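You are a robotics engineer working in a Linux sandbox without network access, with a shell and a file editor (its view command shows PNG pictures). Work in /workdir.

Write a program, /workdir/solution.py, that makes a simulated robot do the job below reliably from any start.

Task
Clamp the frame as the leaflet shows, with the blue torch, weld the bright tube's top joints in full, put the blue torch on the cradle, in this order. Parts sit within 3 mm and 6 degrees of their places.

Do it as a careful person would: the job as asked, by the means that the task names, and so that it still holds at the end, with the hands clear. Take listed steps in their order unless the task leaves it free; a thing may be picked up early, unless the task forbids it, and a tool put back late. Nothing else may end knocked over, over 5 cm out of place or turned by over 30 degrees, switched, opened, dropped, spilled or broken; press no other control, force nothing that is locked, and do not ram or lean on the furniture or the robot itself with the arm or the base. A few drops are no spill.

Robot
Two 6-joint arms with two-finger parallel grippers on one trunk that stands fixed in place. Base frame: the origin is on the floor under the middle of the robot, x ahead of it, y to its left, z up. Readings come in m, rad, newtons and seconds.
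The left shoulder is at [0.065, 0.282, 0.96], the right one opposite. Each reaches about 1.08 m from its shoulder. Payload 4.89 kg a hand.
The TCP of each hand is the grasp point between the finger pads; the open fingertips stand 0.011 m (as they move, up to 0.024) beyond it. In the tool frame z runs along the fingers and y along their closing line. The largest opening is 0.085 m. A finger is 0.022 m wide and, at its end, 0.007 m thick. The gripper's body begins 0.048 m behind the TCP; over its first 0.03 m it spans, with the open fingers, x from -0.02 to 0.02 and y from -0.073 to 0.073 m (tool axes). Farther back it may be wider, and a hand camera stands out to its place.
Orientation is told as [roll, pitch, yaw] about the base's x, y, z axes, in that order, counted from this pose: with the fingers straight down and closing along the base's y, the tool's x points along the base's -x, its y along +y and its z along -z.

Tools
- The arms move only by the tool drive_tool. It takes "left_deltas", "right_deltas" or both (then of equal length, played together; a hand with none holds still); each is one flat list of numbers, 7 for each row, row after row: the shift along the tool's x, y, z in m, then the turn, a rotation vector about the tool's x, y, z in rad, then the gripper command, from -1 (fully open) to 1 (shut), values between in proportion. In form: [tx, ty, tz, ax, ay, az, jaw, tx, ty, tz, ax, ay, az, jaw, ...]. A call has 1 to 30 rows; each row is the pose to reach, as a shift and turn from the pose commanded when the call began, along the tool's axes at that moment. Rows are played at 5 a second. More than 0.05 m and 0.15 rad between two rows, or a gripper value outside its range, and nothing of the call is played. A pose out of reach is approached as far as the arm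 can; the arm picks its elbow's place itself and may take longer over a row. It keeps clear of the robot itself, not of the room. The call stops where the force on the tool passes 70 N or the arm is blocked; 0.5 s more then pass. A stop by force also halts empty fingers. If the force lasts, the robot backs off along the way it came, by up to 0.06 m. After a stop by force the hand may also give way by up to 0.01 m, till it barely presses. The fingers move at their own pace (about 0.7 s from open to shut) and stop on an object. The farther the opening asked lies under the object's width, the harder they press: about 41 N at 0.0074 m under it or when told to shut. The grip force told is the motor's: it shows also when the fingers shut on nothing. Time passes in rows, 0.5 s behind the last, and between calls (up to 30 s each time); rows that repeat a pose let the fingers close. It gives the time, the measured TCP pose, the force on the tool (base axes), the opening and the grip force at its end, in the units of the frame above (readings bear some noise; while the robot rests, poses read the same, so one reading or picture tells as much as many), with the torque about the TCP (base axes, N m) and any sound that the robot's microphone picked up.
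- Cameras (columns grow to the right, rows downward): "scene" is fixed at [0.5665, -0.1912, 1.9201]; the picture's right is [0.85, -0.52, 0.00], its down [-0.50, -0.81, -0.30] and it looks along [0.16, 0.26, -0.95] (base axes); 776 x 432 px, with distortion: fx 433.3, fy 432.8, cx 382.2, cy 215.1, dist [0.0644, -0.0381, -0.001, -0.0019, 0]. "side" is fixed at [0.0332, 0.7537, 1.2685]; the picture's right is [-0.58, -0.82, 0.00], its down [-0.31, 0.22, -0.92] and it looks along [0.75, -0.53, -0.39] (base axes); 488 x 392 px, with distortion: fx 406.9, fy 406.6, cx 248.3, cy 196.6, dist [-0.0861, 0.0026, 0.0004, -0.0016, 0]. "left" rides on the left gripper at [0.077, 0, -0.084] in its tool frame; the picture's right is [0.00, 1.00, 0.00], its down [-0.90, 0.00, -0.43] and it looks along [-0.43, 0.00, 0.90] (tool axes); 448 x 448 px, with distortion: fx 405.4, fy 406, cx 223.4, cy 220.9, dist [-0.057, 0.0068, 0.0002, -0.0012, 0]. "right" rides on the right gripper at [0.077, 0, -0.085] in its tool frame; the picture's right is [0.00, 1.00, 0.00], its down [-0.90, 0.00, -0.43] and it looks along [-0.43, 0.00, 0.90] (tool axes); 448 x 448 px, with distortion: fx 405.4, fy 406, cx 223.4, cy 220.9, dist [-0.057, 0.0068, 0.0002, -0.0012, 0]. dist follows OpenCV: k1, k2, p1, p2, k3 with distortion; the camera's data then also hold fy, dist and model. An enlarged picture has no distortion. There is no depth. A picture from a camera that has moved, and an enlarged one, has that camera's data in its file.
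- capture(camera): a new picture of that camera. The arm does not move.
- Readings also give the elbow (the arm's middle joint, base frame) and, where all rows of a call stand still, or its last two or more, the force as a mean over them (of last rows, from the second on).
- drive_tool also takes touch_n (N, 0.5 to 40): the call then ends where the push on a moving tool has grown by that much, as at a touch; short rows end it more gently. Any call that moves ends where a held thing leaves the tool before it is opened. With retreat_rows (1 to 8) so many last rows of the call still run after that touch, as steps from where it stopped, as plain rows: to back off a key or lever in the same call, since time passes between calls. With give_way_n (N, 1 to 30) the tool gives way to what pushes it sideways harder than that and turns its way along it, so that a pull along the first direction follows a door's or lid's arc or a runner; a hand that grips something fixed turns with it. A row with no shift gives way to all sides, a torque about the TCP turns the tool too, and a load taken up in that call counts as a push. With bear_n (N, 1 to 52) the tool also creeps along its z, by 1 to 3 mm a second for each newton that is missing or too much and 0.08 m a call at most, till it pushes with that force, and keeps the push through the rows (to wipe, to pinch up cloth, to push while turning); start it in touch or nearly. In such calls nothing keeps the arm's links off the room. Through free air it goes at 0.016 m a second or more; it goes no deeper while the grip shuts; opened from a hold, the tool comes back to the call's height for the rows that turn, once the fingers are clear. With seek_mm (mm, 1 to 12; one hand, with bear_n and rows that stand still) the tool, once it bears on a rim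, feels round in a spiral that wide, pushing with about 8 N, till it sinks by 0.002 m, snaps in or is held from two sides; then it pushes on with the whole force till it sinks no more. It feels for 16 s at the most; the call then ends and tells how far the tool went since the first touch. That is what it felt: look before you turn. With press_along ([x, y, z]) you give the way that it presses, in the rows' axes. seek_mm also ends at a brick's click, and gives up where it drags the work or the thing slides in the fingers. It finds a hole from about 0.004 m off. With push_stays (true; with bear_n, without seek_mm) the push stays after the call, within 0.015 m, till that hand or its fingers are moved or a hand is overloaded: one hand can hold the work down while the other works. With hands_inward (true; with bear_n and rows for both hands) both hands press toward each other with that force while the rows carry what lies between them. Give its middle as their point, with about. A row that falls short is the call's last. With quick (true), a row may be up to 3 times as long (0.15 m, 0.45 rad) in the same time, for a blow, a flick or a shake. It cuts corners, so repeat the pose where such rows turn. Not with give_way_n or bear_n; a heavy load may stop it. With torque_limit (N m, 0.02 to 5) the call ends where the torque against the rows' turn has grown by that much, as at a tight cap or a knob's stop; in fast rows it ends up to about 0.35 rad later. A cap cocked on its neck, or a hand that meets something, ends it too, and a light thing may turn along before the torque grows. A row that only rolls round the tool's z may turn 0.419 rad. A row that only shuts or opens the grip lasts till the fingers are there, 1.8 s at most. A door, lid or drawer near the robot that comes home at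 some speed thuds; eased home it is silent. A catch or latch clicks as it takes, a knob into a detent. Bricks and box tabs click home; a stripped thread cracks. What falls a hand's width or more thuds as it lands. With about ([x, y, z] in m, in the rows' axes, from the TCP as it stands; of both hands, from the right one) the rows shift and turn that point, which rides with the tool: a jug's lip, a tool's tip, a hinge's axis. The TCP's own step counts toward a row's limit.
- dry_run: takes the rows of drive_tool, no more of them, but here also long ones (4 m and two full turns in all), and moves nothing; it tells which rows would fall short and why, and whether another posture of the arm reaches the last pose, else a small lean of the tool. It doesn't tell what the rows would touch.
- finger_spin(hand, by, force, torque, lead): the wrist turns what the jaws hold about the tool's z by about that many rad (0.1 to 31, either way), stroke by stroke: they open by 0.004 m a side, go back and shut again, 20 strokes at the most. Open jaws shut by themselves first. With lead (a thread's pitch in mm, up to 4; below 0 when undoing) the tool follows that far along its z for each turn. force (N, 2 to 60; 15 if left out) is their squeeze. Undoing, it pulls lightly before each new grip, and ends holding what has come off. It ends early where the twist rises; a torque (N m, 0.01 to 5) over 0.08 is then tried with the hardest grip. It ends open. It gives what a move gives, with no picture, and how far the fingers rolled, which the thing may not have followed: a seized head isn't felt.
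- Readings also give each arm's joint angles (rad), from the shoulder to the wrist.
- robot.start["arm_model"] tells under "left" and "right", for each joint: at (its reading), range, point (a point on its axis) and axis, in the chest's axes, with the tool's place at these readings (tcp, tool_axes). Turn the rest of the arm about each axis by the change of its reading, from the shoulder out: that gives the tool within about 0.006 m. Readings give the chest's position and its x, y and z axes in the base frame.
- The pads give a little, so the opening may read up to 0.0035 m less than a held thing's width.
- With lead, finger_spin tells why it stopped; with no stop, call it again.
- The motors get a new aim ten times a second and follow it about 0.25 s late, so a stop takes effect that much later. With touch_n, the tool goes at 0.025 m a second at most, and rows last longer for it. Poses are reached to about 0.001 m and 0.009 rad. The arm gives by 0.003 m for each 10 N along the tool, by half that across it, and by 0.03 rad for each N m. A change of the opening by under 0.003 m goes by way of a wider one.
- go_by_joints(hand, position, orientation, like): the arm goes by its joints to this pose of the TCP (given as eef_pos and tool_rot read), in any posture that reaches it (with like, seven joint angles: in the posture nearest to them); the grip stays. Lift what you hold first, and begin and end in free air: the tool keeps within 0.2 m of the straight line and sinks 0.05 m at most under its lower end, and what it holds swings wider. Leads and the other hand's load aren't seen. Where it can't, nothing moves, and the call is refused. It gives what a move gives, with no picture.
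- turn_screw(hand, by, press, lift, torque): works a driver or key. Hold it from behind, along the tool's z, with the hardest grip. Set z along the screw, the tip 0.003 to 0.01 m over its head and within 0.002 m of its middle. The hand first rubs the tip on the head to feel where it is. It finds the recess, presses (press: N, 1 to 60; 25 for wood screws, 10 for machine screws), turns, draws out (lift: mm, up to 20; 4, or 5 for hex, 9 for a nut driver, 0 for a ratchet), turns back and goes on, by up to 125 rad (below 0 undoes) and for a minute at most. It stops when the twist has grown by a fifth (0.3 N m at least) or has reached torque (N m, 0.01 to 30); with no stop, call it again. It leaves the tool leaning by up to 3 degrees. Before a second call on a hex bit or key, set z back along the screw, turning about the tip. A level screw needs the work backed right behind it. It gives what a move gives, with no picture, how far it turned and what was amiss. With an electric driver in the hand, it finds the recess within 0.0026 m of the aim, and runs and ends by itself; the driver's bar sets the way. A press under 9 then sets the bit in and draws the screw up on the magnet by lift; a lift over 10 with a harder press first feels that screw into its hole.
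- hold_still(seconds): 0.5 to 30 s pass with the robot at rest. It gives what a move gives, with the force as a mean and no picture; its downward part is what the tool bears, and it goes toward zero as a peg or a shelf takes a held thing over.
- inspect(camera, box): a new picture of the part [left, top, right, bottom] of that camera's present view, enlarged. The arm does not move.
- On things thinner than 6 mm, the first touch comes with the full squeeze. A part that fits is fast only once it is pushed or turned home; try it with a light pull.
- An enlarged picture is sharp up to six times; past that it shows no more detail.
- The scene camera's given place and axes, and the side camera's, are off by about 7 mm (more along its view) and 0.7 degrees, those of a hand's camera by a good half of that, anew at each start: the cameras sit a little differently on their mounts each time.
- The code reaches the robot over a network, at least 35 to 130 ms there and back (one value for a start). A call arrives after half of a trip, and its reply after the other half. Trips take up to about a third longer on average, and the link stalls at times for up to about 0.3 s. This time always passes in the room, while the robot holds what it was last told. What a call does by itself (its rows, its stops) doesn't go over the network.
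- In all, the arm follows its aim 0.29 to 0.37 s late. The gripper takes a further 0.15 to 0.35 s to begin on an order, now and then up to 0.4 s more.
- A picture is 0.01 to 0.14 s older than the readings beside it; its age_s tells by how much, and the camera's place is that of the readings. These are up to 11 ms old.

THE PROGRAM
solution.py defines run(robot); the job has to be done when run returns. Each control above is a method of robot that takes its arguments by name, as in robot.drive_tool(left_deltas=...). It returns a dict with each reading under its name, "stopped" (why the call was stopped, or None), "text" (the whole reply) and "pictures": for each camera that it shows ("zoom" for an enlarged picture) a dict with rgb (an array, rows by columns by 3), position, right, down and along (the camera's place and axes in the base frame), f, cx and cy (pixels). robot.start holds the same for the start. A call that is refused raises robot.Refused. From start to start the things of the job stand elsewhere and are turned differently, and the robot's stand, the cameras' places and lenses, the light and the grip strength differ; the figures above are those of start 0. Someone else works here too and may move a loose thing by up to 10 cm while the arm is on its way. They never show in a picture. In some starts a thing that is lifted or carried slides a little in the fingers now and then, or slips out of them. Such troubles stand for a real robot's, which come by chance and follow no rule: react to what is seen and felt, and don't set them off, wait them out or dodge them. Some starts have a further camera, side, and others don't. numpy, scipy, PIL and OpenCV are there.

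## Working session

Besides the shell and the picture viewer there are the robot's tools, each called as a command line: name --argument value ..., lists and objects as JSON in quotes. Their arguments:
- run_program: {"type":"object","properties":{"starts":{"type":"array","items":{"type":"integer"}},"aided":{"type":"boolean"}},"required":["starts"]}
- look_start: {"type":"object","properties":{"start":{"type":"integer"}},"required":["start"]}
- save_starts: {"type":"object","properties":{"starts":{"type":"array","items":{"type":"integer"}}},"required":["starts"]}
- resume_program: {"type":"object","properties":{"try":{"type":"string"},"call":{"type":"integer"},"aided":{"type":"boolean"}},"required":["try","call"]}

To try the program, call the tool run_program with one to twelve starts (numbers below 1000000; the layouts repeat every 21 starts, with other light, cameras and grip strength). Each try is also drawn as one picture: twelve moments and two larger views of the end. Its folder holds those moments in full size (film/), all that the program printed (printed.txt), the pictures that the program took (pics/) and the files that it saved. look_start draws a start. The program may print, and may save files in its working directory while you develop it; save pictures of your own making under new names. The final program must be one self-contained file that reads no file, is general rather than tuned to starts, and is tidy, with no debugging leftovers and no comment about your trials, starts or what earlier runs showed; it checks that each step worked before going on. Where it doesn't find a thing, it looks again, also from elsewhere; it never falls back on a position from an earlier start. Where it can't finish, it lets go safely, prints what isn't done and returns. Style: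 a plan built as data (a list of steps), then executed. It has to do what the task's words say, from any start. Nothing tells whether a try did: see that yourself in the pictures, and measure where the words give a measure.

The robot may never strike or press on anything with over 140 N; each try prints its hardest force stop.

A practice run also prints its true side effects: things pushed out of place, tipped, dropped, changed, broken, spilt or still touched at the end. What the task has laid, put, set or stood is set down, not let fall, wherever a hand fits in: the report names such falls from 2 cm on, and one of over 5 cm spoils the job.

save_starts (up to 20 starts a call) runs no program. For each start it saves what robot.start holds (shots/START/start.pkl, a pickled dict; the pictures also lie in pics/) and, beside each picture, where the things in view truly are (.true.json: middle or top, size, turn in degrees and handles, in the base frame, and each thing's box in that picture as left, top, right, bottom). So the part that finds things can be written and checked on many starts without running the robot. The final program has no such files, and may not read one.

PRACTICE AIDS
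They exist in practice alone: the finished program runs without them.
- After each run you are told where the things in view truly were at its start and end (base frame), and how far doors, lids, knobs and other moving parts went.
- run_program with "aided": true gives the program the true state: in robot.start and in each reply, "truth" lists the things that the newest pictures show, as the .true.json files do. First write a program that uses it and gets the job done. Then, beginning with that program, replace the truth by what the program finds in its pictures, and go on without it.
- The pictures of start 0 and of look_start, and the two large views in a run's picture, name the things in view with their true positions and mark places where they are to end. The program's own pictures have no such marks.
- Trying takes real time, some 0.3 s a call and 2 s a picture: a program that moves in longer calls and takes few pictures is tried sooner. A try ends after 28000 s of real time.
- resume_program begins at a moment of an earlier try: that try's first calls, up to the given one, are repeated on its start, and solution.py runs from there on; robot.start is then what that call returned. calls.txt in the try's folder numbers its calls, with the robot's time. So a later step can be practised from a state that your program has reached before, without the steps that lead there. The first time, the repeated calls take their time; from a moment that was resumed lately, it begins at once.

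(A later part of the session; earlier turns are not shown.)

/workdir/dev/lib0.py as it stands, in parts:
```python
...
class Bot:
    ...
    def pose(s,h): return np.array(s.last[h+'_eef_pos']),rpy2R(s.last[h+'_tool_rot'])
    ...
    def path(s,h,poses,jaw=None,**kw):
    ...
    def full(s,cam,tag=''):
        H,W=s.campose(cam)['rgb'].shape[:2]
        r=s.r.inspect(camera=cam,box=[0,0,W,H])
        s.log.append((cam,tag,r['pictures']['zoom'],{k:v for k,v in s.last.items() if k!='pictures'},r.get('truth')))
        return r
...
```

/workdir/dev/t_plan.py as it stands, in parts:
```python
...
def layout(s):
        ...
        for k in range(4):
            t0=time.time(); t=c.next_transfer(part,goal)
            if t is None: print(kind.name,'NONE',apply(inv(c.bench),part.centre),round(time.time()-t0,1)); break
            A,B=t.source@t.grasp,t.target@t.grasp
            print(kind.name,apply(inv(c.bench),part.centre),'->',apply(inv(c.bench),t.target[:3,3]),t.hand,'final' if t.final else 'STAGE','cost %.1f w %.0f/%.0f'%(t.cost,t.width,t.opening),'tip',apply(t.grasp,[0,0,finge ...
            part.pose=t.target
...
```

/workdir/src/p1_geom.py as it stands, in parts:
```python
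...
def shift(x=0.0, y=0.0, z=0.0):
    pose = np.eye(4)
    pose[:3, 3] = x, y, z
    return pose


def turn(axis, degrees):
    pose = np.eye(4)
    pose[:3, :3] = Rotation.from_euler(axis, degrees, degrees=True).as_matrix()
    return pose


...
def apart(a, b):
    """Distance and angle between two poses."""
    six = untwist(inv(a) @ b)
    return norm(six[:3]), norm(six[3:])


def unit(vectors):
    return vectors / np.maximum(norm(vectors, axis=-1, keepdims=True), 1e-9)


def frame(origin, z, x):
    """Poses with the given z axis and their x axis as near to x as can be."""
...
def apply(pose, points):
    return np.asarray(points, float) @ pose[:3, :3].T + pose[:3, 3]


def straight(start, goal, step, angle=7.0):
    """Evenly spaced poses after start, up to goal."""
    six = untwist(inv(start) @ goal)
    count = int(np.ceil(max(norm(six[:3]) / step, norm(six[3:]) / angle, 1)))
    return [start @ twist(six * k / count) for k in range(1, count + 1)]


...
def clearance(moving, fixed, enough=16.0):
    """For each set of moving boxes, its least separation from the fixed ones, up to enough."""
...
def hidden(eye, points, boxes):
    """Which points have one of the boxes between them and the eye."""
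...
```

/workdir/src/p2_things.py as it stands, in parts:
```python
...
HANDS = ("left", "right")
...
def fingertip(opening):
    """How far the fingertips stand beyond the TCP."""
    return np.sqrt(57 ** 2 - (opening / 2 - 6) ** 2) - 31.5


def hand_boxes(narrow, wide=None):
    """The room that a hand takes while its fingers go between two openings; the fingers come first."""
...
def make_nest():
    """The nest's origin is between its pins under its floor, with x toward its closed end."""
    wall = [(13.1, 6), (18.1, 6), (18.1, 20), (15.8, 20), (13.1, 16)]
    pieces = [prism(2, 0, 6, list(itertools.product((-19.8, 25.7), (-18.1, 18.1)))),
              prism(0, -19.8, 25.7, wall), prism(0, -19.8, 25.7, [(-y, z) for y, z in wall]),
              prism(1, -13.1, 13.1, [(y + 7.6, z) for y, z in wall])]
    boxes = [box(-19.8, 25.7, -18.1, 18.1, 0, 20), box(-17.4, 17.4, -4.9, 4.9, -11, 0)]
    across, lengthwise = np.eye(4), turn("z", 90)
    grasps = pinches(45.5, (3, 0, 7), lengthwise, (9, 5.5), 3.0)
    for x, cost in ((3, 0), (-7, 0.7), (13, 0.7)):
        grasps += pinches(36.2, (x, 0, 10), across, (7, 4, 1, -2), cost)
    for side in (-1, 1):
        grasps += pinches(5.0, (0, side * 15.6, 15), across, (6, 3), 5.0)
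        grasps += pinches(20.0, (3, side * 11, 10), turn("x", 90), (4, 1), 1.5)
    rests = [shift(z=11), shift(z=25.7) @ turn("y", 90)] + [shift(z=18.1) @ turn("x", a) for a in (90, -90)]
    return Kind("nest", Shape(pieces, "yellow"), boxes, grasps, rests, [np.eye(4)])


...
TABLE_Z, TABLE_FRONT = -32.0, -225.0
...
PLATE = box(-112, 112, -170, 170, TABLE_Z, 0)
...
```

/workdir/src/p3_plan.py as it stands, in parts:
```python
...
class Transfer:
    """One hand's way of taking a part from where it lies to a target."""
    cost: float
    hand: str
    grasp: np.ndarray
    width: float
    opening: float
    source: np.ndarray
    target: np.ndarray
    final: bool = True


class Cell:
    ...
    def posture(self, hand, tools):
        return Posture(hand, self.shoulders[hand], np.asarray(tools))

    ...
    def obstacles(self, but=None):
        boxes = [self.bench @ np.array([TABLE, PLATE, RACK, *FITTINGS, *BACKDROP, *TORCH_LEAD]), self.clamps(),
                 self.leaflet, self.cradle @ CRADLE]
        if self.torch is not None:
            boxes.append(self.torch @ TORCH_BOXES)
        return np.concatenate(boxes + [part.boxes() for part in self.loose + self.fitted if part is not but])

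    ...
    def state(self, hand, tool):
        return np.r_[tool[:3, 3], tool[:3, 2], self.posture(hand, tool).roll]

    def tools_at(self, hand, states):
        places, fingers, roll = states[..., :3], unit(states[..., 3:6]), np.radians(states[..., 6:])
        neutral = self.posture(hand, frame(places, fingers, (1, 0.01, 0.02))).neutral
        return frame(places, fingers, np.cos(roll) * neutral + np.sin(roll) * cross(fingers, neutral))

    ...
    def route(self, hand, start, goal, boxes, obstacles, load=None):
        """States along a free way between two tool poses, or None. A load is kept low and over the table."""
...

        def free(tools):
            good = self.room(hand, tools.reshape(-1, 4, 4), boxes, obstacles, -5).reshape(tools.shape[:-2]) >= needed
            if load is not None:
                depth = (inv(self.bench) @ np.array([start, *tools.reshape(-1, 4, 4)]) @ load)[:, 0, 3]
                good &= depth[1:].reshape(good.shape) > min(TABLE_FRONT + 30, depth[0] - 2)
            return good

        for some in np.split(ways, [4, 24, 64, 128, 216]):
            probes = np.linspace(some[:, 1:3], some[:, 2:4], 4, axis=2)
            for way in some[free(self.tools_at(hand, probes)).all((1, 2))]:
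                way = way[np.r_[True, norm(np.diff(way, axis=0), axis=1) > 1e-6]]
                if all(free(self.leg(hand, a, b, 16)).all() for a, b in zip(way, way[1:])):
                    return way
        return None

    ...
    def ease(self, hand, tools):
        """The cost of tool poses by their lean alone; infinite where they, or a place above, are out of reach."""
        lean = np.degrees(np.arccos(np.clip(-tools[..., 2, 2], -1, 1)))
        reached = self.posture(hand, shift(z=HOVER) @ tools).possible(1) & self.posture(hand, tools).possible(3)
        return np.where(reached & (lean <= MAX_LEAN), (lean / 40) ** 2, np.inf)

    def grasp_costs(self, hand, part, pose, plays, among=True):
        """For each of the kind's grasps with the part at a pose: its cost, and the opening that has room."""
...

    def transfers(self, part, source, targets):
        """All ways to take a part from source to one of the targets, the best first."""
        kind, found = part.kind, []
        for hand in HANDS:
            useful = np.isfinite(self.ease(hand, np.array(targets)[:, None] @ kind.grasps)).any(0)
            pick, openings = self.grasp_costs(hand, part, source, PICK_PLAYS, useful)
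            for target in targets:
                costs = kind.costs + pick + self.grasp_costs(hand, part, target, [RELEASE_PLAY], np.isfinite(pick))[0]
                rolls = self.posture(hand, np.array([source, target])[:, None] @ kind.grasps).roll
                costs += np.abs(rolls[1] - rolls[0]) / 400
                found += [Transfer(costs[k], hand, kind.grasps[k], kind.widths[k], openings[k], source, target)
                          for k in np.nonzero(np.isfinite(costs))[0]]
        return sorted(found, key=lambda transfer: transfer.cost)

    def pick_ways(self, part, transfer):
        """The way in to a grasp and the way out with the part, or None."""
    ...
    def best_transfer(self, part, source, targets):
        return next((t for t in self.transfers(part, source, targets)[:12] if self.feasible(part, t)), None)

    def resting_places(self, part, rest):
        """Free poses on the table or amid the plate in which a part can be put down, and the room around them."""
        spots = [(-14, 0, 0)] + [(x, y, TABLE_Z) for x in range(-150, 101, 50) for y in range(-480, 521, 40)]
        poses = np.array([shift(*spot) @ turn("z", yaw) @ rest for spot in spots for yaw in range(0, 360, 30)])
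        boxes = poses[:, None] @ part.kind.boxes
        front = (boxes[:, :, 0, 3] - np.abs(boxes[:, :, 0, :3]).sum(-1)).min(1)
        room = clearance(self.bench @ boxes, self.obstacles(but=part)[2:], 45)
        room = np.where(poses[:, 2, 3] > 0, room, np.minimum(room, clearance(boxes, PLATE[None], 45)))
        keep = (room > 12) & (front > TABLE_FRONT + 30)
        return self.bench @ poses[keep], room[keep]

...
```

```bash
cd /workdir && python3 - <<'E'
s=open('src/p3_plan.py').read()
s=s.replace('''        for some in np.split(ways, [4, 24, 64, 128, 216]):
            probes = np.linspace(some[:, 1:3], some[:, 2:4], 4, axis=2)
            for way in some[free(self.tools_at(hand, probes)).all((1, 2))]:
''','''        for some in np.split(ways, [4, 24, 64, 128, 216]):
            for leg, share in itertools.product((3, 0, 1, 2), ((1.0, 0.5), (0.25, 0.75))):
                probes = some[:, leg, None] + np.array(share)[:, None] * np.diff(some, axis=1)[:, leg, None]
                some = some[free(self.tools_at(hand, probes)).all(1)] if len(some) else some
            for way in some:
''')
s=s.replace('''        room = clearance(self.bench @ boxes, self.obstacles(but=part)[2:], 45)
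''','''        others = self.obstacles(but=part)[2:]
        overhead = np.concatenate([shift(z=height) @ boxes for height in (70, 110)], axis=1)
        room = np.minimum(clearance(self.bench @ boxes, others, 45), clearance(self.bench @ overhead, others, 80) - 35)
''')
s=s.replace("[:24:2]","[:16:2]").replace("targets)[:12]","targets)[:8]")
open('src/p3_plan.py','w').write(s)
E
(timeout 500 python3 -u dev/t_plan.py 0 2 3 4 > /tmp/a.txt 2>&1 &  timeout 500 python3 -u dev/t_plan.py 5 6 7 8 9 1 > /tmp/b.txt 2>&1; wait; cat /tmp/a.txt /tmp/b.txt)
```

```text
== start 0
nest [-161.   206.   -10.5] -> [-14.   0.  11.] left STAGE cost 0.4 w 36/52 tip [3. 0. 6.] lean 0 0 roll 1 17 1.7s
nest [-16.6   1.5  21. ] -> [75. 75.  0.] left final cost 1.6 w 36/52 tip [13.  0.  3.] lean 0 0 roll -163 -7 0.2s
nest [ -74.  -278.   -10.5] -> [-150. -280.  -21.] right STAGE cost 0.2 w 36/52 tip [1.8 0.  3.1] lean 10 10 roll -155 -170 1.7s
nest [-153. -280.  -11.] -> [ 75. -75.   0.] left final cost 1.4 w 36/52 tip [3.7 0.  6.1] lean 10 10 roll -33 163 0.5s
nest [-211.2   36.   -13.6] -> [-75.  75.   0.] right final cost 1.8 w 36/52 tip [2.8 0.  9. ] lean 35 10 roll -68 33 0.3s
nest [-174.   274.   -10.5] -> [-75. -75.   0.] left final cost 0.6 w 36/52 tip [2.3 0.  6.1] lean 10 10 roll 13 -21 0.3s
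beam [-12.  352.  -19.5] -> [  0.  -75.   18.5] left final cost 1.5 w 25/41 tip [12.  0. -1.] lean 0 0 roll -140 -18 0.9s
beam [ 70.  482.  -19.5] -> [ 0.  75.  18.5] left final cost 1.6 w 25/41 tip [12.  0. -1.] lean 0 0 roll -168 -8 0.8s
tube [-168.   394.   -19.5] -> [25.   0.  18.5] left final cost 0.0 w 25/41 tip [ 0.  0. -7.] lean 0 0 roll -95 -103 0.4s
== start 2
nest [ 141.  -153.   -10.5] -> [ -50. -440.  -21.] right STAGE cost 6.4 w 5/15 tip [-3.  15.6  9.8] lean 30 30 roll -22 84 1.6s
nest [ -50.  -437.1  -11. ] -> [75. 75.  0.] right final cost 6.7 w 5/15 tip [  3.  -15.6   9.8] lean 30 30 roll -117 18 4.3s
nest [  14.  -260.   -10.5] -> [ -50. -440.  -21.] right STAGE cost 0.3 w 36/52 tip [3. 0. 3.] lean 0 0 roll 8 -105 1.1s
nest [ -50.  -442.9  -11. ] -> [ 75. -75.   0.] right final cost 1.4 w 36/52 tip [-6.3  0.   6.1] lean 10 10 roll -101 -170 0.3s
nest [-215.2   68.   -13.6] -> [-75.  75.   0.] right final cost 1.6 w 36/52 tip [2.3 0.  6.1] lean 35 10 roll -80 23 0.3s
nest [ -76.  -296.   -10.5] -> [-75. -75.   0.] right final cost 2.3 w 36/52 tip [12.7  0.   9.1] lean 20 20 roll -142 13 0.3s
beam [ 17.  297.  -19.5] -> [-150.   360.   -19.5] left STAGE cost 0.4 w 25/41 tip [-12.   0.  -7.] lean 0 0 roll 10 -87 5.5s
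beam [-150.   360.   -19.5] -> [  0.  -75.   18.5] right final cost 5.0 w 25/41 tip [33.3  0.   1.5] lean 40 40 roll -55 11 2.8s
beam [ 55.  372.  -19.5] -> [-100.   400.   -19.5] left STAGE cost 0.4 w 25/41 tip [ 0.  0. -7.] lean 0 0 roll 1 -145 20.7s
beam [-100.   400.   -19.5] -> [ 0.  75.  18.5] left final cost 5.0 w 25/41 tip [33.3  0.   1.5] lean 40 40 roll 40 -17 1.8s
tube [ 51.  471.  -19.5] -> [-150.   320.   -19.5] left STAGE cost 0.2 w 25/41 tip [ 0.  0. -7.] lean 0 0 roll 9 -61 1.7s
tube [-150.   320.   -19.5] -> [25.   0.  18.5] right final cost 1.0 w 25/41 tip [ 1.4  0.  -3.8] lean 20 20 roll -24 -80 0.5s
== start 3
nest [-198.2  198.   -13.6] -> [75. 75.  0.] left final cost 3.2 w 36/52 tip [13.7  0.   6.1] lean 45 10 roll -158 166 3.1s
nest [   1.  -257.   -10.5] -> [ 75. -75.   0.] right final cost 1.4 w 36/52 tip [3.7 0.  6.1] lean 10 10 roll 5 -166 0.2s
nest [-214.2  -73.   -13.6] -> [-75.  75.   0.] right final cost 1.7 w 36/52 tip [2.8 0.  9. ] lean 31 10 roll -109 27 0.3s
nest [ -90.  -370.   -10.5] -> [-75. -75.   0.] right final cost 0.6 w 36/52 tip [2.3 0.  6.1] lean 10 10 roll -101 -163 0.3s
beam [ 39.  282.  -19.5] -> [  0.  -75.   18.5] left final cost 5.2 w 25/41 tip [47.3  0.   1.9] lean 20 20 roll -169 -24 6.0s
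beam [ -5.  445.  -19.5] -> [ 0.  75.  18.5] left final cost 1.4 w 25/41 tip [-12.   0.  -1.] lean 0 0 roll 81 165 0.5s
tube [-111.   322.   -19.5] -> [25.   0.  18.5] left final cost 0.2 w 25/41 tip [12.  0. -7.] lean 0 0 roll -99 -108 0.5s
== start 4
nest NONE [177.  -35.  -10.5] 1.8
nest [-217.2 -115.   -13.6] -> [ 75. -75.   0.] right final cost 2.2 w 36/52 tip [3.7 0.  6.1] lean 34 10 roll 80 -169 0.4s
nest [-169.   132.    -9.5] -> [-75.  75.   0.] right final cost 0.7 w 36/52 tip [2.3 0.  6.1] lean 10 10 roll -63 24 0.3s
nest [-126.  -340.   -10.5] -> [-75. -75.   0.] right final cost 0.9 w 36/52 tip [2.3 0.  6.1] lean 10 10 roll 8 -167 0.2s
beam NONE [-14.  192.  -19.5] 1.9
beam NONE [193.  251.  -19.5] 1.0
tube [-155.   242.   -19.5] -> [25.   0.  18.5] right final cost 0.2 w 25/41 tip [ 0.  0. -7.] lean 0 0 roll -153 -74 0.7s
== start 5
nest [-107.   230.   -10.5] -> [-150.  240.  -21.] left STAGE cost 1.5 w 36/52 tip [-4.6  0.   3.4] lean 20 20 roll 108 0 2.1s
nest [-153.  240.  -11.] -> [75. 75.  0.] left final cost 0.9 w 36/52 tip [3.7 0.  6.1] lean 10 10 roll 0 169 0.5s
nest [ -75.  -220.   -10.5] -> [-150. -280.  -21.] right STAGE cost 1.8 w 36/52 tip [10.6  0.   3.4] lean 20 20 roll 47 -94 1.9s
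nest [-150.  -282.9  -11. ] -> [ 75. -75.   0.] right final cost 1.1 w 36/52 tip [3.7 0.  6.1] lean 10 10 roll -81 -163 0.5s
nest [-38.  289.  -10.5] -> [-75.  75.   0.] left final cost 1.2 w 36/52 tip [ 3.  0. 12.] lean 0 0 roll -79 -13 0.4s
nest [ -65.  -419.   -10.5] -> [-75. -75.   0.] right final cost 0.6 w 36/52 tip [2.3 0.  6.1] lean 10 10 roll -99 -159 0.3s
beam [109.  214.  -19.5] -> [  0.  -75.   18.5] left final cost 2.5 w 25/41 tip [31.7  0.   2. ] lean 10 10 roll 22 -21 0.4s
beam [  2.  360.  -19.5] -> [  0.  360.  -19.5] left STAGE cost 0.4 w 25/41 tip [ 0.  0. -7.] lean 0 0 roll 6 -141 4.3s
beam [  0.  360.  -19.5] -> [ 0.  75.  18.5] left final cost 1.5 w 25/41 tip [-12.   0.  -1.] lean 0 0 roll 40 169 1.3s
tube [145.  464.  -19.5] -> [25.   0.  18.5] left final cost 0.4 w 25/41 tip [ 1.2  0.  -6.9] lean 10 10 roll -9 77 0.2s
== start 6
nest [-54.  203.  -10.5] -> [-14.   0.  11.] left STAGE cost 8.8 w 5/15 tip [ -4.6 -15.6  11.1] lean 50 50 roll -132 139 1.5s
nest [-16.6  -1.5  21. ] -> [75. 75.  0.] left final cost 1.6 w 36/52 tip [13.  0.  3.] lean 0 0 roll 136 -7 0.2s
nest NONE [ -13.  -211.   -10.5] 8.4
nest [ 32.  307.  -10.5] -> [100. 280. -21.] left STAGE cost 1.0 w 36/52 tip [-7.  0.  3.] lean 0 0 roll -8 -54 1.5s
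nest [101.5 282.6 -11. ] -> [-75.  75.   0.] left final cost 0.8 w 36/52 tip [2.3 0.  6.1] lean 10 10 roll 129 -9 0.4s
nest [ -64.  -286.   -10.5] -> [-75. -75.   0.] right final cost 0.8 w 36/52 tip [2.3 0.  6.1] lean 10 10 roll -92 24 0.3s
beam [-55.  386.  -19.5] -> [  0.  -75.   18.5] left final cost 1.5 w 25/41 tip [12.  0. -1.] lean 0 0 roll 33 162 0.9s
beam [ 70.  480.  -19.5] -> [ 0.  75.  18.5] left final cost 1.6 w 25/41 tip [12.  0. -1.] lean 0 0 roll -169 -8 0.8s
tube [-100.   309.   -19.5] -> [25.   0.  18.5] left final cost 0.2 w 25/41 tip [ 0.  0. -7.] lean 0 0 roll 5 77 0.4s
== start 7
nest [-165.   191.    -9.5] -> [75. 75.  0.] left final cost 1.1 w 36/52 tip [3.7 0.  6.1] lean 10 10 roll -92 166 0.5s
nest [   1.  -263.   -10.5] -> [ -50. -400.  -21.] right STAGE cost 2.7 w 36/52 tip [13.3  0.  12. ] lean 10 10 roll 81 138 1.7s
nest [ -52.6 -401.5  -11. ] -> [ 75. -75.   0.] right final cost 1.3 w 36/52 tip [3.7 0.  6.1] lean 10 10 roll -37 -166 0.3s
nest [ -92.  -205.   -10.5] -> [-75.  75.   0.] right final cost 4.2 w 36/45 tip [13.  0. 12.] lean 0 0 roll 26 -154 3.8s
nest [-113.  -297.   -10.5] -> [-75. -75.   0.] right final cost 0.9 w 36/52 tip [2.3 0.  6.1] lean 10 10 roll -154 17 0.2s
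beam [ -5.  277.  -19.5] -> [ 50.  320.  -19.5] left STAGE cost 0.9 w 25/41 tip [12.7  0.  -3.9] lean 10 10 roll -70 31 27.1s
beam [ 50.  320.  -19.5] -> [  0.  -75.   18.5] left final cost 5.1 w 25/41 tip [47.3  0.   1.9] lean 20 20 roll -151 -24 10.2s
beam [ 89.  477.  -19.5] -> [ 50.  360.  -19.5] left STAGE cost 0.1 w 25/41 tip [ 0.  0. -7.] lean 0 0 roll -21 35 4.5s
beam [ 50.  360.  -19.5] -> [ 0.  75.  18.5] left final cost 1.5 w 25/41 tip [-12.   0.  -1.] lean 0 0 roll 36 165 1.0s
tube [-148.   319.   -19.5] -> [25.   0.  18.5] left final cost 0.2 w 25/41 tip [-12.   0.  -7.] lean 0 0 roll 87 72 0.4s
== start 8
nest [ 50.  261.  -10.5] -> [75. 75.  0.] left final cost 0.8 w 36/52 tip [3.7 0.  6.1] lean 10 10 roll 26 169 0.2s
nest [-140.  -311.   -10.5] -> [ 75. -75.   0.] right final cost 1.4 w 36/52 tip [3.7 0.  6.1] lean 10 10 roll 35 -163 0.5s
nest [-213.    67.   -10.5] -> [-75.  75.   0.] right final cost 0.8 w 36/52 tip [2.3 0.  6.1] lean 10 10 roll -66 30 0.3s
nest [ -56.  -409.   -10.5] -> [-75. -75.   0.] right final cost 0.8 w 36/52 tip [2.3 0.  6.1] lean 10 10 roll -93 21 0.2s
beam [-108.   304.   -19.5] -> [-150.   360.   -19.5] left STAGE cost 0.3 w 25/41 tip [ 0.  0. -7.] lean 0 0 roll 1 101 15.5s
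beam [-150.   360.   -19.5] -> [  0.  -75.   18.5] left final cost 5.0 w 25/41 tip [-33.3   0.    1.5] lean 40 40 roll 81 159 23.2s
beam [ -1.  415.  -19.5] -> [ 0.  75.  18.5] left final cost 1.5 w 25/41 tip [12.  0. -1.] lean 0 0 roll -129 -11 1.2s
tube [-92.  202.  -19.5] -> [25.   0.  18.5] left final cost 2.0 w 25/34 tip [12.  0. -7.] lean 0 0 roll -5 75 0.7s
== start 9
nest [-169.    42.    -9.5] -> [75. 75.  0.] left final cost 1.3 w 36/52 tip [13.  0.  6.] lean 0 0 roll 76 -7 0.3s
nest [ -10.  -290.   -10.5] -> [-100. -280.  -21.] left STAGE cost 2.0 w 36/52 tip [-3.5  0.   3.9] lean 30 30 roll -47 28 2.0s
nest [ -98.5 -282.6  -11. ] -> [ 75. -75.   0.] left final cost 2.6 w 36/52 tip [-6.3  0.   6.1] lean 10 10 roll -152 163 3.7s
nest [-169.   132.    -9.5] -> [-75.  75.   0.] right final cost 0.7 w 36/52 tip [2.3 0.  6.1] lean 10 10 roll -54 33 0.3s
nest [-189.  -332.   -10.5] -> [-75. -75.   0.] right final cost 0.5 w 36/52 tip [2.3 0.  6.1] lean 10 10 roll -155 -156 0.3s
beam [ 60.  272.  -19.5] -> [  0.  -75.   18.5] left final cost 1.6 w 25/41 tip [12.  0. -1.] lean 0 0 roll 162 -18 1.5s
beam [-83.  413.  -19.5] -> [-100.   400.   -19.5] left STAGE cost 0.1 w 25/41 tip [ 0.  0. -7.] lean 0 0 roll 101 48 4.1s
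beam [-100.   400.   -19.5] -> [ 0.  75.  18.5] left final cost 1.5 w 25/41 tip [12.  0. -1.] lean 0 0 roll -131 -8 1.0s
tube [-125.   237.   -19.5] -> [25.   0.  18.5] left final cost 0.2 w 25/41 tip [ 0.  0. -7.] lean 0 0 roll -17 -103 0.5s
== start 1
nest [-133.   -81.   -10.5] -> [75. 75.  0.] left final cost 5.3 w 5/15 tip [  1.  -15.6   9.1] lean 10 10 roll 68 -12 3.0s
nest [-206.    34.    -9.5] -> [ 75. -75.   0.] right final cost 1.1 w 36/52 tip [3.7 0.  6.1] lean 10 10 roll -113 -163 0.5s
nest [-150.   346.   -10.5] -> [-75.  75.   0.] left final cost 0.5 w 36/52 tip [2.3 0.  6.1] lean 10 10 roll 10 -13 0.2s
nest [-102.  -364.   -10.5] -> [-75. -75.   0.] right final cost 0.8 w 36/52 tip [2.3 0.  6.1] lean 10 10 roll -95 21 0.2s
beam [ 83.  278.  -19.5] -> [  0.  -75.   18.5] left final cost 2.7 w 25/41 tip [31.7  0.   2. ] lean 10 10 roll -158 -21 1.5s
beam [ 60.  473.  -19.5] -> [ 0.  75.  18.5] left final cost 1.4 w 25/41 tip [12.  0. -1.] lean 0 0 roll -118 -11 1.1s
tube [-106.   241.   -19.5] -> [25.   0.  18.5] left final cost 0.2 w 25/41 tip [12.  0. -7.] lean 0 0 roll 59 75 0.7s
```

```bash
cd /workdir && cat > dev/t_dbg.py <<'E'
import sys; a=sys.argv; sys.argv=['x']; sys.path.insert(0,'dev')
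from t_plan import *
for s,xy in ((4,(177,-35)),(6,(-13,-211)),(6,(-54,203)),(4,(193,251)),(1,(-133,-81)),(2,(141,-153))):
    c=layout(s); part=min(c.loose,key=lambda p:norm(apply(inv(c.bench),p.centre)[:2]-xy)); k=part.kind
    print('==',s,xy)
    for h in HANDS:
        e=c.ease(h,part.pose@k.grasps); co,op=c.grasp_costs(h,part,part.pose,PICK_PLAYS)
        print(h,{float(w):(int(np.isfinite(e[k.widths==w]).sum()),int(np.isfinite(co[k.widths==w]).sum())) for w in np.unique(k.widths)})
        tot=co+k.costs
        for i in np.argsort(tot)[:3]:
            if np.isfinite(tot[i]):
                t=Transfer(tot[i],h,k.grasps[i],k.widths[i],op[i],part.pose,part.pose); w=c.pick_ways(part,t)
                print('   %.1f'%tot[i],k.widths[i],op[i],c.state(h,part.pose@k.grasps[i]),'ways',w and [[p[:3,3]-(part.pose@k.grasps[i])[:3,3] for p in x] for x in w])
E
timeout 200 python3 dev/t_dbg.py
```

```text
== 4 (177, -35)
left {5.0: (0, 0), 20.0: (0, 0), 36.2: (0, 0), 45.5: (0, 0)}
right {5.0: (8, 0), 20.0: (0, 0), 36.2: (20, 0), 45.5: (12, 0)}
== 6 (-13, -211)
left {5.0: (48, 0), 20.0: (0, 0), 36.2: (144, 2), 45.5: (24, 0)}
   4.0 36.2 52.2 [ 802.1 -113.6  778.3    0.8    0.1   -0.6  -28.1] ways None
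   4.0 36.2 52.2 [ 802.1 -113.6  778.3    0.8    0.1   -0.6  151.9] ways None
right {5.0: (32, 0), 20.0: (0, 0), 36.2: (96, 1), 45.5: (48, 1)}
   4.0 36.2 52.2 [ 802.1 -113.6  778.3    0.8    0.1   -0.6    6.6] ways None
   5.7 45.5 61.5 [ 833.2 -124.3  769.7   -0.1    0.8   -0.6   79.7] ways None
== 6 (-54, 203)
left {5.0: (88, 12), 20.0: (0, 0), 36.2: (262, 33), 45.5: (48, 0)}
   1.3 36.2 52.2 [ 777.6  316.   776.4    0.4   -0.3   -0.9 -129.5] ways [[array([-16.2,  15.6,  39. ])], [array([ 0.,  0., 16.]), array([ 0., 45., 16.])]]
   1.3 36.2 52.2 [777.6 316.  776.4   0.4  -0.3  -0.9  50.5] ways [[array([-16.2,  15.6,  39. ])], [array([ 0.,  0., 16.]), array([ 0., 45., 16.])]]
   1.6 36.2 52.2 [776.5 317.  779.    0.4  -0.3  -0.9  50.6] ways [[array([-16.2,  15.6,  39. ])], [array([ 0.,  0., 16.]), array([ 0., 45., 16.])]]
right {5.0: (0, 0), 20.0: (0, 0), 36.2: (0, 0), 45.5: (8, 0)}
== 4 (193, 251)
left {25.0: (0, 0)}
right {25.0: (0, 0)}
== 1 (-133, -81)
left {5.0: (84, 38), 20.0: (0, 0), 36.2: (256, 0), 45.5: (36, 28)}
   3.1 45.5 61.5 [709.6 -31.1 772.3   0.2   0.   -1.  154. ] ways [[array([ 0.,  0., 45.])], [array([ 0.,  0., 16.]), array([ 0.,  0., 61.])]]
   3.1 45.5 61.5 [709.6 -31.1 772.3   0.2   0.   -1.  -26. ] ways [[array([ 0.,  0., 45.])], [array([ 0.,  0., 16.]), array([ 0.,  0., 61.])]]
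   3.2 45.5 61.5 [707.2 -31.1 771.6   0.3   0.   -0.9 -26.5] ways [[array([ 0.,  0., 45.])], [array([ 0.,  0., 16.]), array([ 0.,  0., 61.])]]
right {5.0: (98, 42), 20.0: (0, 0), 36.2: (290, 0), 45.5: (40, 28)}
   3.1 45.5 61.5 [709.6 -31.1 772.3   0.2   0.   -1.   21.6] ways [[array([ 0.,  0., 45.])], [array([ 0.,  0., 16.]), array([ 0.,  0., 61.])]]
   3.1 45.5 61.5 [ 709.6  -31.1  772.3    0.2    0.    -1.  -158.4] ways [[array([ 0.,  0., 45.])], [array([ 0.,  0., 16.]), array([ 0.,  0., 61.])]]
   3.2 45.5 61.5 [ 707.2  -31.1  771.6    0.3    0.    -0.9 -158. ] ways [[array([ 0.,  0., 45.])], [array([ 0.,  0., 16.]), array([ 0.,  0., 61.])]]
== 2 (141, -153)
left {5.0: (0, 0), 20.0: (0, 0), 36.2: (0, 0), 45.5: (0, 0)}
right {5.0: (32, 6), 20.0: (0, 0), 36.2: (106, 0), 45.5: (0, 0)}
   5.6 5.0 15.0 [1036.8 -220.   783.3    0.4    0.2   -0.9  157.9] ways [[array([ 0.,  0., 45.])], [array([ 0.,  0., 16.]), array([ 0.,  0., 61.])]]
   5.6 5.0 15.0 [1036.8 -220.   783.3    0.4    0.2   -0.9  -22.1] ways [[array([ 0.,  0., 45.])], [array([ 0.,  0., 16.]), array([ 0.,  0., 61.])]]
   5.9 5.0 15.0 [1035.4 -220.6  785.9    0.4    0.2   -0.9  157.8] ways [[array([ 0.,  0., 45.])], [array([ 0.,  0., 16.]), array([ 0.,  0., 61.])]]
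```

```bash
cd /workdir && python3 - <<'E'
s=open('src/p3_plan.py').read()
a=s.index('    def transfers(self'); 
s=s[:a]+'''    def stances(self, part, pose, skewed):
        """The part's pose as the pads will leave it, with a cost: as it lies, or rocked about its length."""
        if not skewed:
            return [(pose, 0.0)]
        pivot = shift(*part.kind.shape.middle)
        return [(shift(z=2) @ pose @ pivot @ turn("x", angle) @ inv(pivot), 2 + abs(angle) / 15)
                for angle in (-30, -22, -12, 12, 22, 30)]

    def transfers(self, part, pose, targets, skewed):
        """All ways to take a part from a pose to one of the targets, the best first."""
        kind, found = part.kind, []
        for hand, target in itertools.product(HANDS, targets):
            place = self.grasp_costs(hand, part, target, [RELEASE_PLAY])[0]
            for source, extra in self.stances(part, pose, skewed):
                pick, openings = self.grasp_costs(hand, part, source, PICK_PLAYS[:1 if skewed else 3], np.isfinite(place))
                rolls = self.posture(hand, np.array([source, target])[:, None] @ kind.grasps).roll
                costs = kind.costs + extra + pick + place + np.abs(rolls[1] - rolls[0]) / 400
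                found += [Transfer(costs[k], hand, kind.grasps[k], kind.widths[k], openings[k], pose, source, target)
                          for k in np.nonzero(np.isfinite(costs))[0]]
        return sorted(found, key=lambda transfer: transfer.cost)

    def pick_ways(self, part, transfer):
        """The way in to a grasp and the way out with the part, or None."""
        obstacles, tool = self.obstacles(but=part), transfer.source @ transfer.grasp
        held = np.concatenate([hand_boxes(transfer.width), inv(transfer.grasp) @ part.kind.boxes])
        around = np.concatenate([obstacles, transfer.lying @ part.kind.boxes])
        lifted = shift(z=FIRST_LIFT) @ tool
        if (self.room(transfer.hand, [lifted], held, obstacles)[0] < 0.5
                or self.room(transfer.hand, [tool], hand_boxes(transfer.opening), around)[0] < 1):
            return None
        way_in = self.way_out(transfer.hand, tool, hand_boxes(transfer.opening), around)
        way_out = way_in and self.way_out(transfer.hand, lifted, held, obstacles)
        return way_out and (way_in[::-1], [lifted] + way_out)

    def feasible(self, part, transfer):
        obstacles, tool = self.obstacles(but=part), transfer.target @ transfer.grasp
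        held = np.concatenate([hand_boxes(transfer.width), inv(transfer.grasp) @ part.kind.boxes])
        above = shift(z=HOVER) @ tool
        if (self.room(transfer.hand, straight(tool, above, 6), hand_boxes(transfer.width), obstacles).min() < 1
                or self.room(transfer.hand, [above], held, obstacles)[0] < 3):
            return False
        ways = self.pick_ways(part, transfer)
        return bool(ways) and self.route(transfer.hand, ways[1][-1], above, held, obstacles, inv(transfer.grasp)) is not None

    def best_transfer(self, part, pose, targets, skewed=False):
        return next((t for t in self.transfers(part, pose, targets, skewed)[:8] if self.feasible(part, t)), None)

    def resting_places(self, part, rest):
        """Free poses on the table or amid the plate in which a part can be put down, and the room around them."""
        spots = [(-14, 0, 0)] + [(x, y, TABLE_Z) for x in range(-150, 101, 50) for y in range(-480, 521, 40)]
        poses = np.array([shift(*spot) @ turn("z", yaw) @ rest for spot in spots for yaw in range(0, 360, 30)])
        boxes = poses[:, None] @ part.kind.boxes
        front = (boxes[:, :, 0, 3] - np.abs(boxes[:, :, 0, :3]).sum(-1)).min(1)
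        others = self.obstacles(but=part)[2:]
        overhead = np.concatenate([shift(z=height) @ boxes for height in (70, 110)], axis=1)
        room = np.minimum(clearance(self.bench @ boxes, others, 45), clearance(self.bench @ overhead, others, 80) - 35)
        room = np.where(poses[:, 2, 3] > 0, room, np.minimum(room, clearance(boxes, PLATE[None], 45)))
        keep = (room > 12) & (front > TABLE_FRONT + 30)
        return self.bench @ poses[keep], room[keep]

    def least_costs(self, part, places, ends, plays):
        """For each place a low estimate of the cost of a transfer between it and one of the ends."""
        kind, least = part.kind, np.full(len(places), np.inf)
        for hand, (end, extra) in itertools.product(HANDS, ends):
            costs = kind.costs + extra + self.grasp_costs(hand, part, end, plays)[0]
            grasps = np.argsort(costs)[:min(100, np.isfinite(costs).sum())]
            if len(grasps):
                eases = self.ease(hand, places[:, None] @ kind.grasps[grasps])
                least = np.minimum(least, (costs[grasps] + eases).min(1))
        return least

    def next_transfer(self, part, pose, goal):
        """The best move of a part: to its goal, or else to a place from which it gets there more easily."""
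        pose = max((pose @ s for s in part.kind.symmetries), key=lambda option: option[2, 2])
        goals = [goal @ s for s in part.kind.symmetries if s[2, 2] > 0.9]
        best = self.best_transfer(part, pose, goals)
        limit = best.cost - REGRASP_COST if best else np.inf
        for (rank, rest), skewed in itertools.product(enumerate(part.kind.rests), (False, True)):
            if limit < 0.5 + 3 * skewed or (rank and best):
                continue
            places, room = self.resting_places(part, rest)
            costs = self.least_costs(part, places, self.stances(part, pose, skewed), PICK_PLAYS[:1 if skewed else 3])
            if rank == 0:
                costs += self.least_costs(part, places, [(end, 0) for end in goals], [RELEASE_PLAY])
            detour = norm(places[:, :3, 3] - pose[:3, 3], axis=1) + norm(places[:, :3, 3] - goal[:3, 3], axis=1)
            order = np.argsort(costs + detour / 300 - room / 45)
            for place in places[order[costs[order] < limit][:16:2]]:
                step = self.best_transfer(part, pose, [place], skewed)
                onward = step and rank == 0 and self.best_transfer(part, place, goals)
                if (onward and step.cost + onward.cost < limit) or (step and rank):
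                    best, step.final = step, False
                    limit = step.cost + (onward.cost if onward else 0)
                    break
        return best

    def shove(self, part, goal):
        """For a part that no grasp fits: a hand and its tool poses for pushing it to where one does."""
        pose = max((part.pose @ s for s in part.kind.symmetries), key=lambda option: option[2, 2])
        obstacles, boxes = self.obstacles(but=part), pose @ part.kind.boxes[:1]
        for distance, axis, sign in itertools.product((30, 60, 90, 120), (0, 1, 2), (1, -1)):
            edge = sign * boxes[0, :3, axis]
            if abs(unit(edge)[2]) > 0.7:
                continue
            way = unit(edge * (1, 1, 0))
            track = np.array([shift(*way * along) @ shift(z=1.5) for along in np.linspace(6, distance, 8)])
            middle = apply(inv(self.bench), part.centre + distance * way)
            if clearance(track[:, None] @ boxes, obstacles[1:]).min() < 1 or middle[0] < TABLE_FRONT + 45:
                continue
            behind = boxes[0, :3, 3] - edge - 24 * way
            for hand, lean, flip in itertools.product(HANDS, (0, 20, 40), (1, -1)):
                fingers = np.sin(np.radians(lean)) * way - np.cos(np.radians(lean)) * UP
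                start = frame(behind, fingers, flip * way) @ shift(z=-fingertip(0))
                end = shift(*(distance + 13) * way) @ start
                if self.room(hand, [start] + straight(start, end, 6), hand_boxes(0), obstacles).min() < 1.5:
                    continue
                way_in = self.way_out(hand, start, hand_boxes(0), np.concatenate([obstacles, boxes]))
                if way_in and self.next_transfer(part, shift(*distance * way) @ pose, goal):
                    return hand, way_in[::-1] + [start], end
                break
        return None

    def viewpoints(self, hand, mount, points, distance, boxes, obstacles):
        """Tool poses from which the hand's camera has the points in its middle, and a cost for each."""
        target = points.mean(0)
        leans = [(0, 0)] + list(itertools.product((15, 30, 45, 60), range(0, 360, 30)))
        tools = np.array([turn("z", toward) @ turn("y", lean) @ turn("z", yaw - toward) @ turn("x", 180)
                          for lean, toward in leans for yaw in range(0, 360, 30)])
        cameras = tools @ mount
        tools[:, :3, 3] = target - distance * cameras[:, :3, 2] - cameras[:, :3, 3]
        tools = tools[self.room(hand, tools, boxes, obstacles, 8) > 15]
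        eyes = (tools @ mount)[:, :3, 3]
        covered = np.array([hidden(eye, points, obstacles).mean() for eye in eyes])
        return tools, 6 * covered + (1 + tools[:, 2, 2]) * 3 + (self.posture(hand, tools).roll / 200) ** 2


PICK_PLAYS, RELEASE_PLAY = (16.0, 9.0, 6.0), 6.0      # by how much the fingers stand wider than a part
FIRST_LIFT, HOVER, REGRASP_COST = 16.0, 42.0, 2.5
'''
s=s.replace('''    source: np.ndarray
''','''    lying: np.ndarray
    source: np.ndarray
''')
open('src/p3_plan.py','w').write(s)
s=open('src/p2_things.py').read()
s=s.replace("((3, 0), (-7, 0.7), (13, 0.7))","((3, 0), (-7, 0.7), (13, 0.7), (-14, 2.5), (20, 2.5))")
open('src/p2_things.py','w').write(s)
s=open('dev/t_plan.py').read()
s=s.replace("c.next_transfer(part,goal)","c.next_transfer(part,part.pose,goal)").replace("round(time.time()-t0,1)); break","round(time.time()-t0,1)); sh=c.shove(part,goal); print('  shove',sh and (sh[0],c.state(sh[0],sh[1][-1]),sh[2][:3,3]-sh[1][-1][:3,3]),round(time.time()-t0,1)); break")
s=s.replace("'cost %.1f w","'skew %.0f'%apart(t.lying,t.source)[1],'cost %.1f w")
open('dev/t_plan.py','w').write(s)
E
(timeout 560 python3 -u dev/t_plan.py 4 2 > /tmp/a.txt 2>&1 &  timeout 560 python3 -u dev/t_plan.py 6 1 7 > /tmp/b.txt 2>&1; wait; cat /tmp/a.txt /tmp/b.txt)
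```

```text
== start 4
nest [177.  -35.  -10.5] -> [-14.   0.  11.] right STAGE skew 22 cost 6.5 w 36/52 tip [13.3  0.  12. ] lean 24 10 roll 117 134 2.2s
nest [-15.5  -2.6  21. ] -> [75. 75.  0.] left final skew 0 cost 1.1 w 36/52 tip [3.7 0.  6.1] lean 10 10 roll -80 163 0.3s
nest [-217.2 -115.   -13.6] -> [ 75. -75.   0.] right final skew 0 cost 2.2 w 36/52 tip [3.7 0.  6.1] lean 34 10 roll 80 -169 0.4s
nest [-169.   132.    -9.5] -> [-75.  75.   0.] right final skew 0 cost 0.7 w 36/52 tip [2.3 0.  6.1] lean 10 10 roll -63 24 0.3s
nest [-126.  -340.   -10.5] -> [-75. -75.   0.] right final skew 0 cost 0.9 w 36/52 tip [2.3 0.  6.1] lean 10 10 roll 8 -167 0.2s
beam NONE [-14.  192.  -19.5] 4.3
  shove None 38.3
beam [193.  251.  -19.5] -> [100.  320.  -19.5] left STAGE skew 22 cost 5.1 w 25/41 tip [ 0.  0. -1.] lean 22 0 roll -99 59 3.7s
beam [100.  320.  -19.5] -> [ 0.  75.  18.5] left final skew 0 cost 1.4 w 25/41 tip [-12.   0.  -1.] lean 0 0 roll 60 162 1.0s
tube [-155.   242.   -19.5] -> [25.   0.  18.5] right final skew 0 cost 0.2 w 25/41 tip [ 0.  0. -7.] lean 0 0 roll -153 -74 0.6s
== start 2
nest NONE [ 141.  -153.   -10.5] 12.7
  shove None 12.8
nest [  14.  -260.   -10.5] -> [ -50. -440.  -21.] right STAGE skew 0 cost 0.3 w 36/52 tip [3. 0. 3.] lean 0 0 roll 8 -105 1.2s
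nest [ -50.  -442.9  -11. ] -> [ 75. -75.   0.] right final skew 0 cost 1.4 w 36/52 tip [-6.3  0.   6.1] lean 10 10 roll -101 -170 0.3s
nest [-215.2   68.   -13.6] -> [-75.  75.   0.] right final skew 0 cost 1.6 w 36/52 tip [2.3 0.  6.1] lean 35 10 roll -80 23 0.3s
nest [ -76.  -296.   -10.5] -> [-75. -75.   0.] right final skew 0 cost 2.3 w 36/52 tip [12.7  0.   9.1] lean 20 20 roll -142 13 0.3s
beam [ 17.  297.  -19.5] -> [-150.   360.   -19.5] left STAGE skew 0 cost 0.4 w 25/41 tip [-12.   0.  -7.] lean 0 0 roll 10 -87 7.1s
beam [-150.   360.   -19.5] -> [  0.  -75.   18.5] right final skew 0 cost 5.0 w 25/41 tip [33.3  0.   1.5] lean 40 40 roll -55 11 3.1s
beam [ 55.  372.  -19.5] -> [-100.   400.   -19.5] left STAGE skew 0 cost 0.4 w 25/41 tip [ 0.  0. -7.] lean 0 0 roll 1 -145 22.9s
beam [-100.   400.   -19.5] -> [ 0.  75.  18.5] left final skew 0 cost 5.0 w 25/41 tip [33.3  0.   1.5] lean 40 40 roll 40 -17 1.6s
tube [ 51.  471.  -19.5] -> [-150.   320.   -19.5] left STAGE skew 0 cost 0.2 w 25/41 tip [ 0.  0. -7.] lean 0 0 roll 9 -61 1.9s
tube [-150.   320.   -19.5] -> [25.   0.  18.5] right final skew 0 cost 1.0 w 25/41 tip [ 1.4  0.  -3.8] lean 20 20 roll -24 -80 0.6s
== start 6
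nest [-54.  203.  -10.5] -> [100. 400. -21.] left STAGE skew 12 cost 4.8 w 36/52 tip [9.5 0.  3.9] lean 32 30 roll -129 -98 12.0s
nest [ 98.5 402.6 -11. ] -> [75. 75.  0.] left final skew 0 cost 1.2 w 36/52 tip [13.  0.  3.] lean 0 0 roll -105 -7 0.2s
nest [ -13.  -211.   -10.5] -> [-14.   0.  11.] right STAGE skew 0 cost 4.8 w 36/45 tip [19.3  0.   6.1] lean 10 10 roll 7 144 3.8s
nest [-15.5  -2.6  21. ] -> [ 75. -75.   0.] left final skew 0 cost 1.5 w 36/52 tip [3.7 0.  6.1] lean 10 10 roll -70 163 0.3s
nest [ 32.  307.  -10.5] -> [100. 280. -21.] left STAGE skew 0 cost 1.0 w 36/52 tip [-7.  0.  3.] lean 0 0 roll -8 -54 1.6s
nest [101.5 282.6 -11. ] -> [-75.  75.   0.] left final skew 0 cost 0.8 w 36/52 tip [2.3 0.  6.1] lean 10 10 roll 129 -9 0.4s
nest [ -64.  -286.   -10.5] -> [-75. -75.   0.] right final skew 0 cost 0.8 w 36/52 tip [2.3 0.  6.1] lean 10 10 roll -92 24 0.3s
beam [-55.  386.  -19.5] -> [  0.  -75.   18.5] left final skew 0 cost 1.5 w 25/41 tip [12.  0. -1.] lean 0 0 roll 33 162 1.2s
beam [ 70.  480.  -19.5] -> [ 0.  75.  18.5] left final skew 0 cost 1.6 w 25/41 tip [12.  0. -1.] lean 0 0 roll -169 -8 0.9s
tube [-100.   309.   -19.5] -> [25.   0.  18.5] left final skew 0 cost 0.2 w 25/41 tip [ 0.  0. -7.] lean 0 0 roll 5 77 0.6s
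== start 1
nest [-133.   -81.   -10.5] -> [-14.   0.  11.] right STAGE skew 0 cost 3.3 w 46/62 tip [ 3.   1.6 -1.9] lean 10 10 roll 22 86 3.1s
nest [-16.6  -1.5  21. ] -> [75. 75.  0.] left final skew 0 cost 1.4 w 36/52 tip [3.2 0.  9. ] lean 10 10 roll -44 169 0.3s
nest [-206.    34.    -9.5] -> [ 75. -75.   0.] right final skew 0 cost 1.1 w 36/52 tip [3.7 0.  6.1] lean 10 10 roll -113 -163 0.4s
nest [-150.   346.   -10.5] -> [-75.  75.   0.] left final skew 0 cost 0.5 w 36/52 tip [2.3 0.  6.1] lean 10 10 roll 10 -13 0.3s
nest [-102.  -364.   -10.5] -> [-75. -75.   0.] right final skew 0 cost 0.8 w 36/52 tip [2.3 0.  6.1] lean 10 10 roll -95 21 0.3s
beam [ 83.  278.  -19.5] -> [  0.  -75.   18.5] left final skew 0 cost 2.7 w 25/41 tip [31.7  0.   2. ] lean 10 10 roll -158 -21 0.9s
beam [ 60.  473.  -19.5] -> [ 0.  75.  18.5] left final skew 0 cost 1.4 w 25/41 tip [12.  0. -1.] lean 0 0 roll -118 -11 1.4s
tube [-106.   241.   -19.5] -> [25.   0.  18.5] left final skew 0 cost 0.2 w 25/41 tip [12.  0. -7.] lean 0 0 roll 59 75 0.7s
== start 7
nest [-165.   191.    -9.5] -> [75. 75.  0.] left final skew 0 cost 1.1 w 36/52 tip [3.7 0.  6.1] lean 10 10 roll -92 166 0.5s
nest [   1.  -263.   -10.5] -> [ -50. -400.  -21.] right STAGE skew 0 cost 2.7 w 36/52 tip [13.3  0.  12. ] lean 10 10 roll 81 138 3.4s
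nest [ -52.6 -401.5  -11. ] -> [ 75. -75.   0.] right final skew 0 cost 1.3 w 36/52 tip [3.7 0.  6.1] lean 10 10 roll -37 -166 0.3s
nest [ -92.  -205.   -10.5] -> [-75.  75.   0.] right final skew 0 cost 4.2 w 36/45 tip [13.  0. 12.] lean 0 0 roll 26 -154 1.5s
nest [-113.  -297.   -10.5] -> [-75. -75.   0.] right final skew 0 cost 0.9 w 36/52 tip [2.3 0.  6.1] lean 10 10 roll -154 17 0.3s
beam [ -5.  277.  -19.5] -> [ 50.  320.  -19.5] left STAGE skew 0 cost 0.9 w 25/41 tip [12.7  0.  -3.9] lean 10 10 roll -70 31 35.9s
beam [ 50.  320.  -19.5] -> [  0.  -75.   18.5] left final skew 0 cost 5.1 w 25/41 tip [47.3  0.   1.9] lean 20 20 roll -151 -24 11.4s
beam [ 89.  477.  -19.5] -> [ 50.  360.  -19.5] left STAGE skew 0 cost 0.1 w 25/41 tip [ 0.  0. -7.] lean 0 0 roll -21 35 4.9s
beam [ 50.  360.  -19.5] -> [ 0.  75.  18.5] left final skew 0 cost 1.5 w 25/41 tip [-12.   0.  -1.] lean 0 0 roll 36 165 1.3s
tube [-148.   319.   -19.5] -> [25.   0.  18.5] left final skew 0 cost 0.2 w 25/41 tip [-12.   0.  -7.] lean 0 0 roll 87 72 0.5s
```

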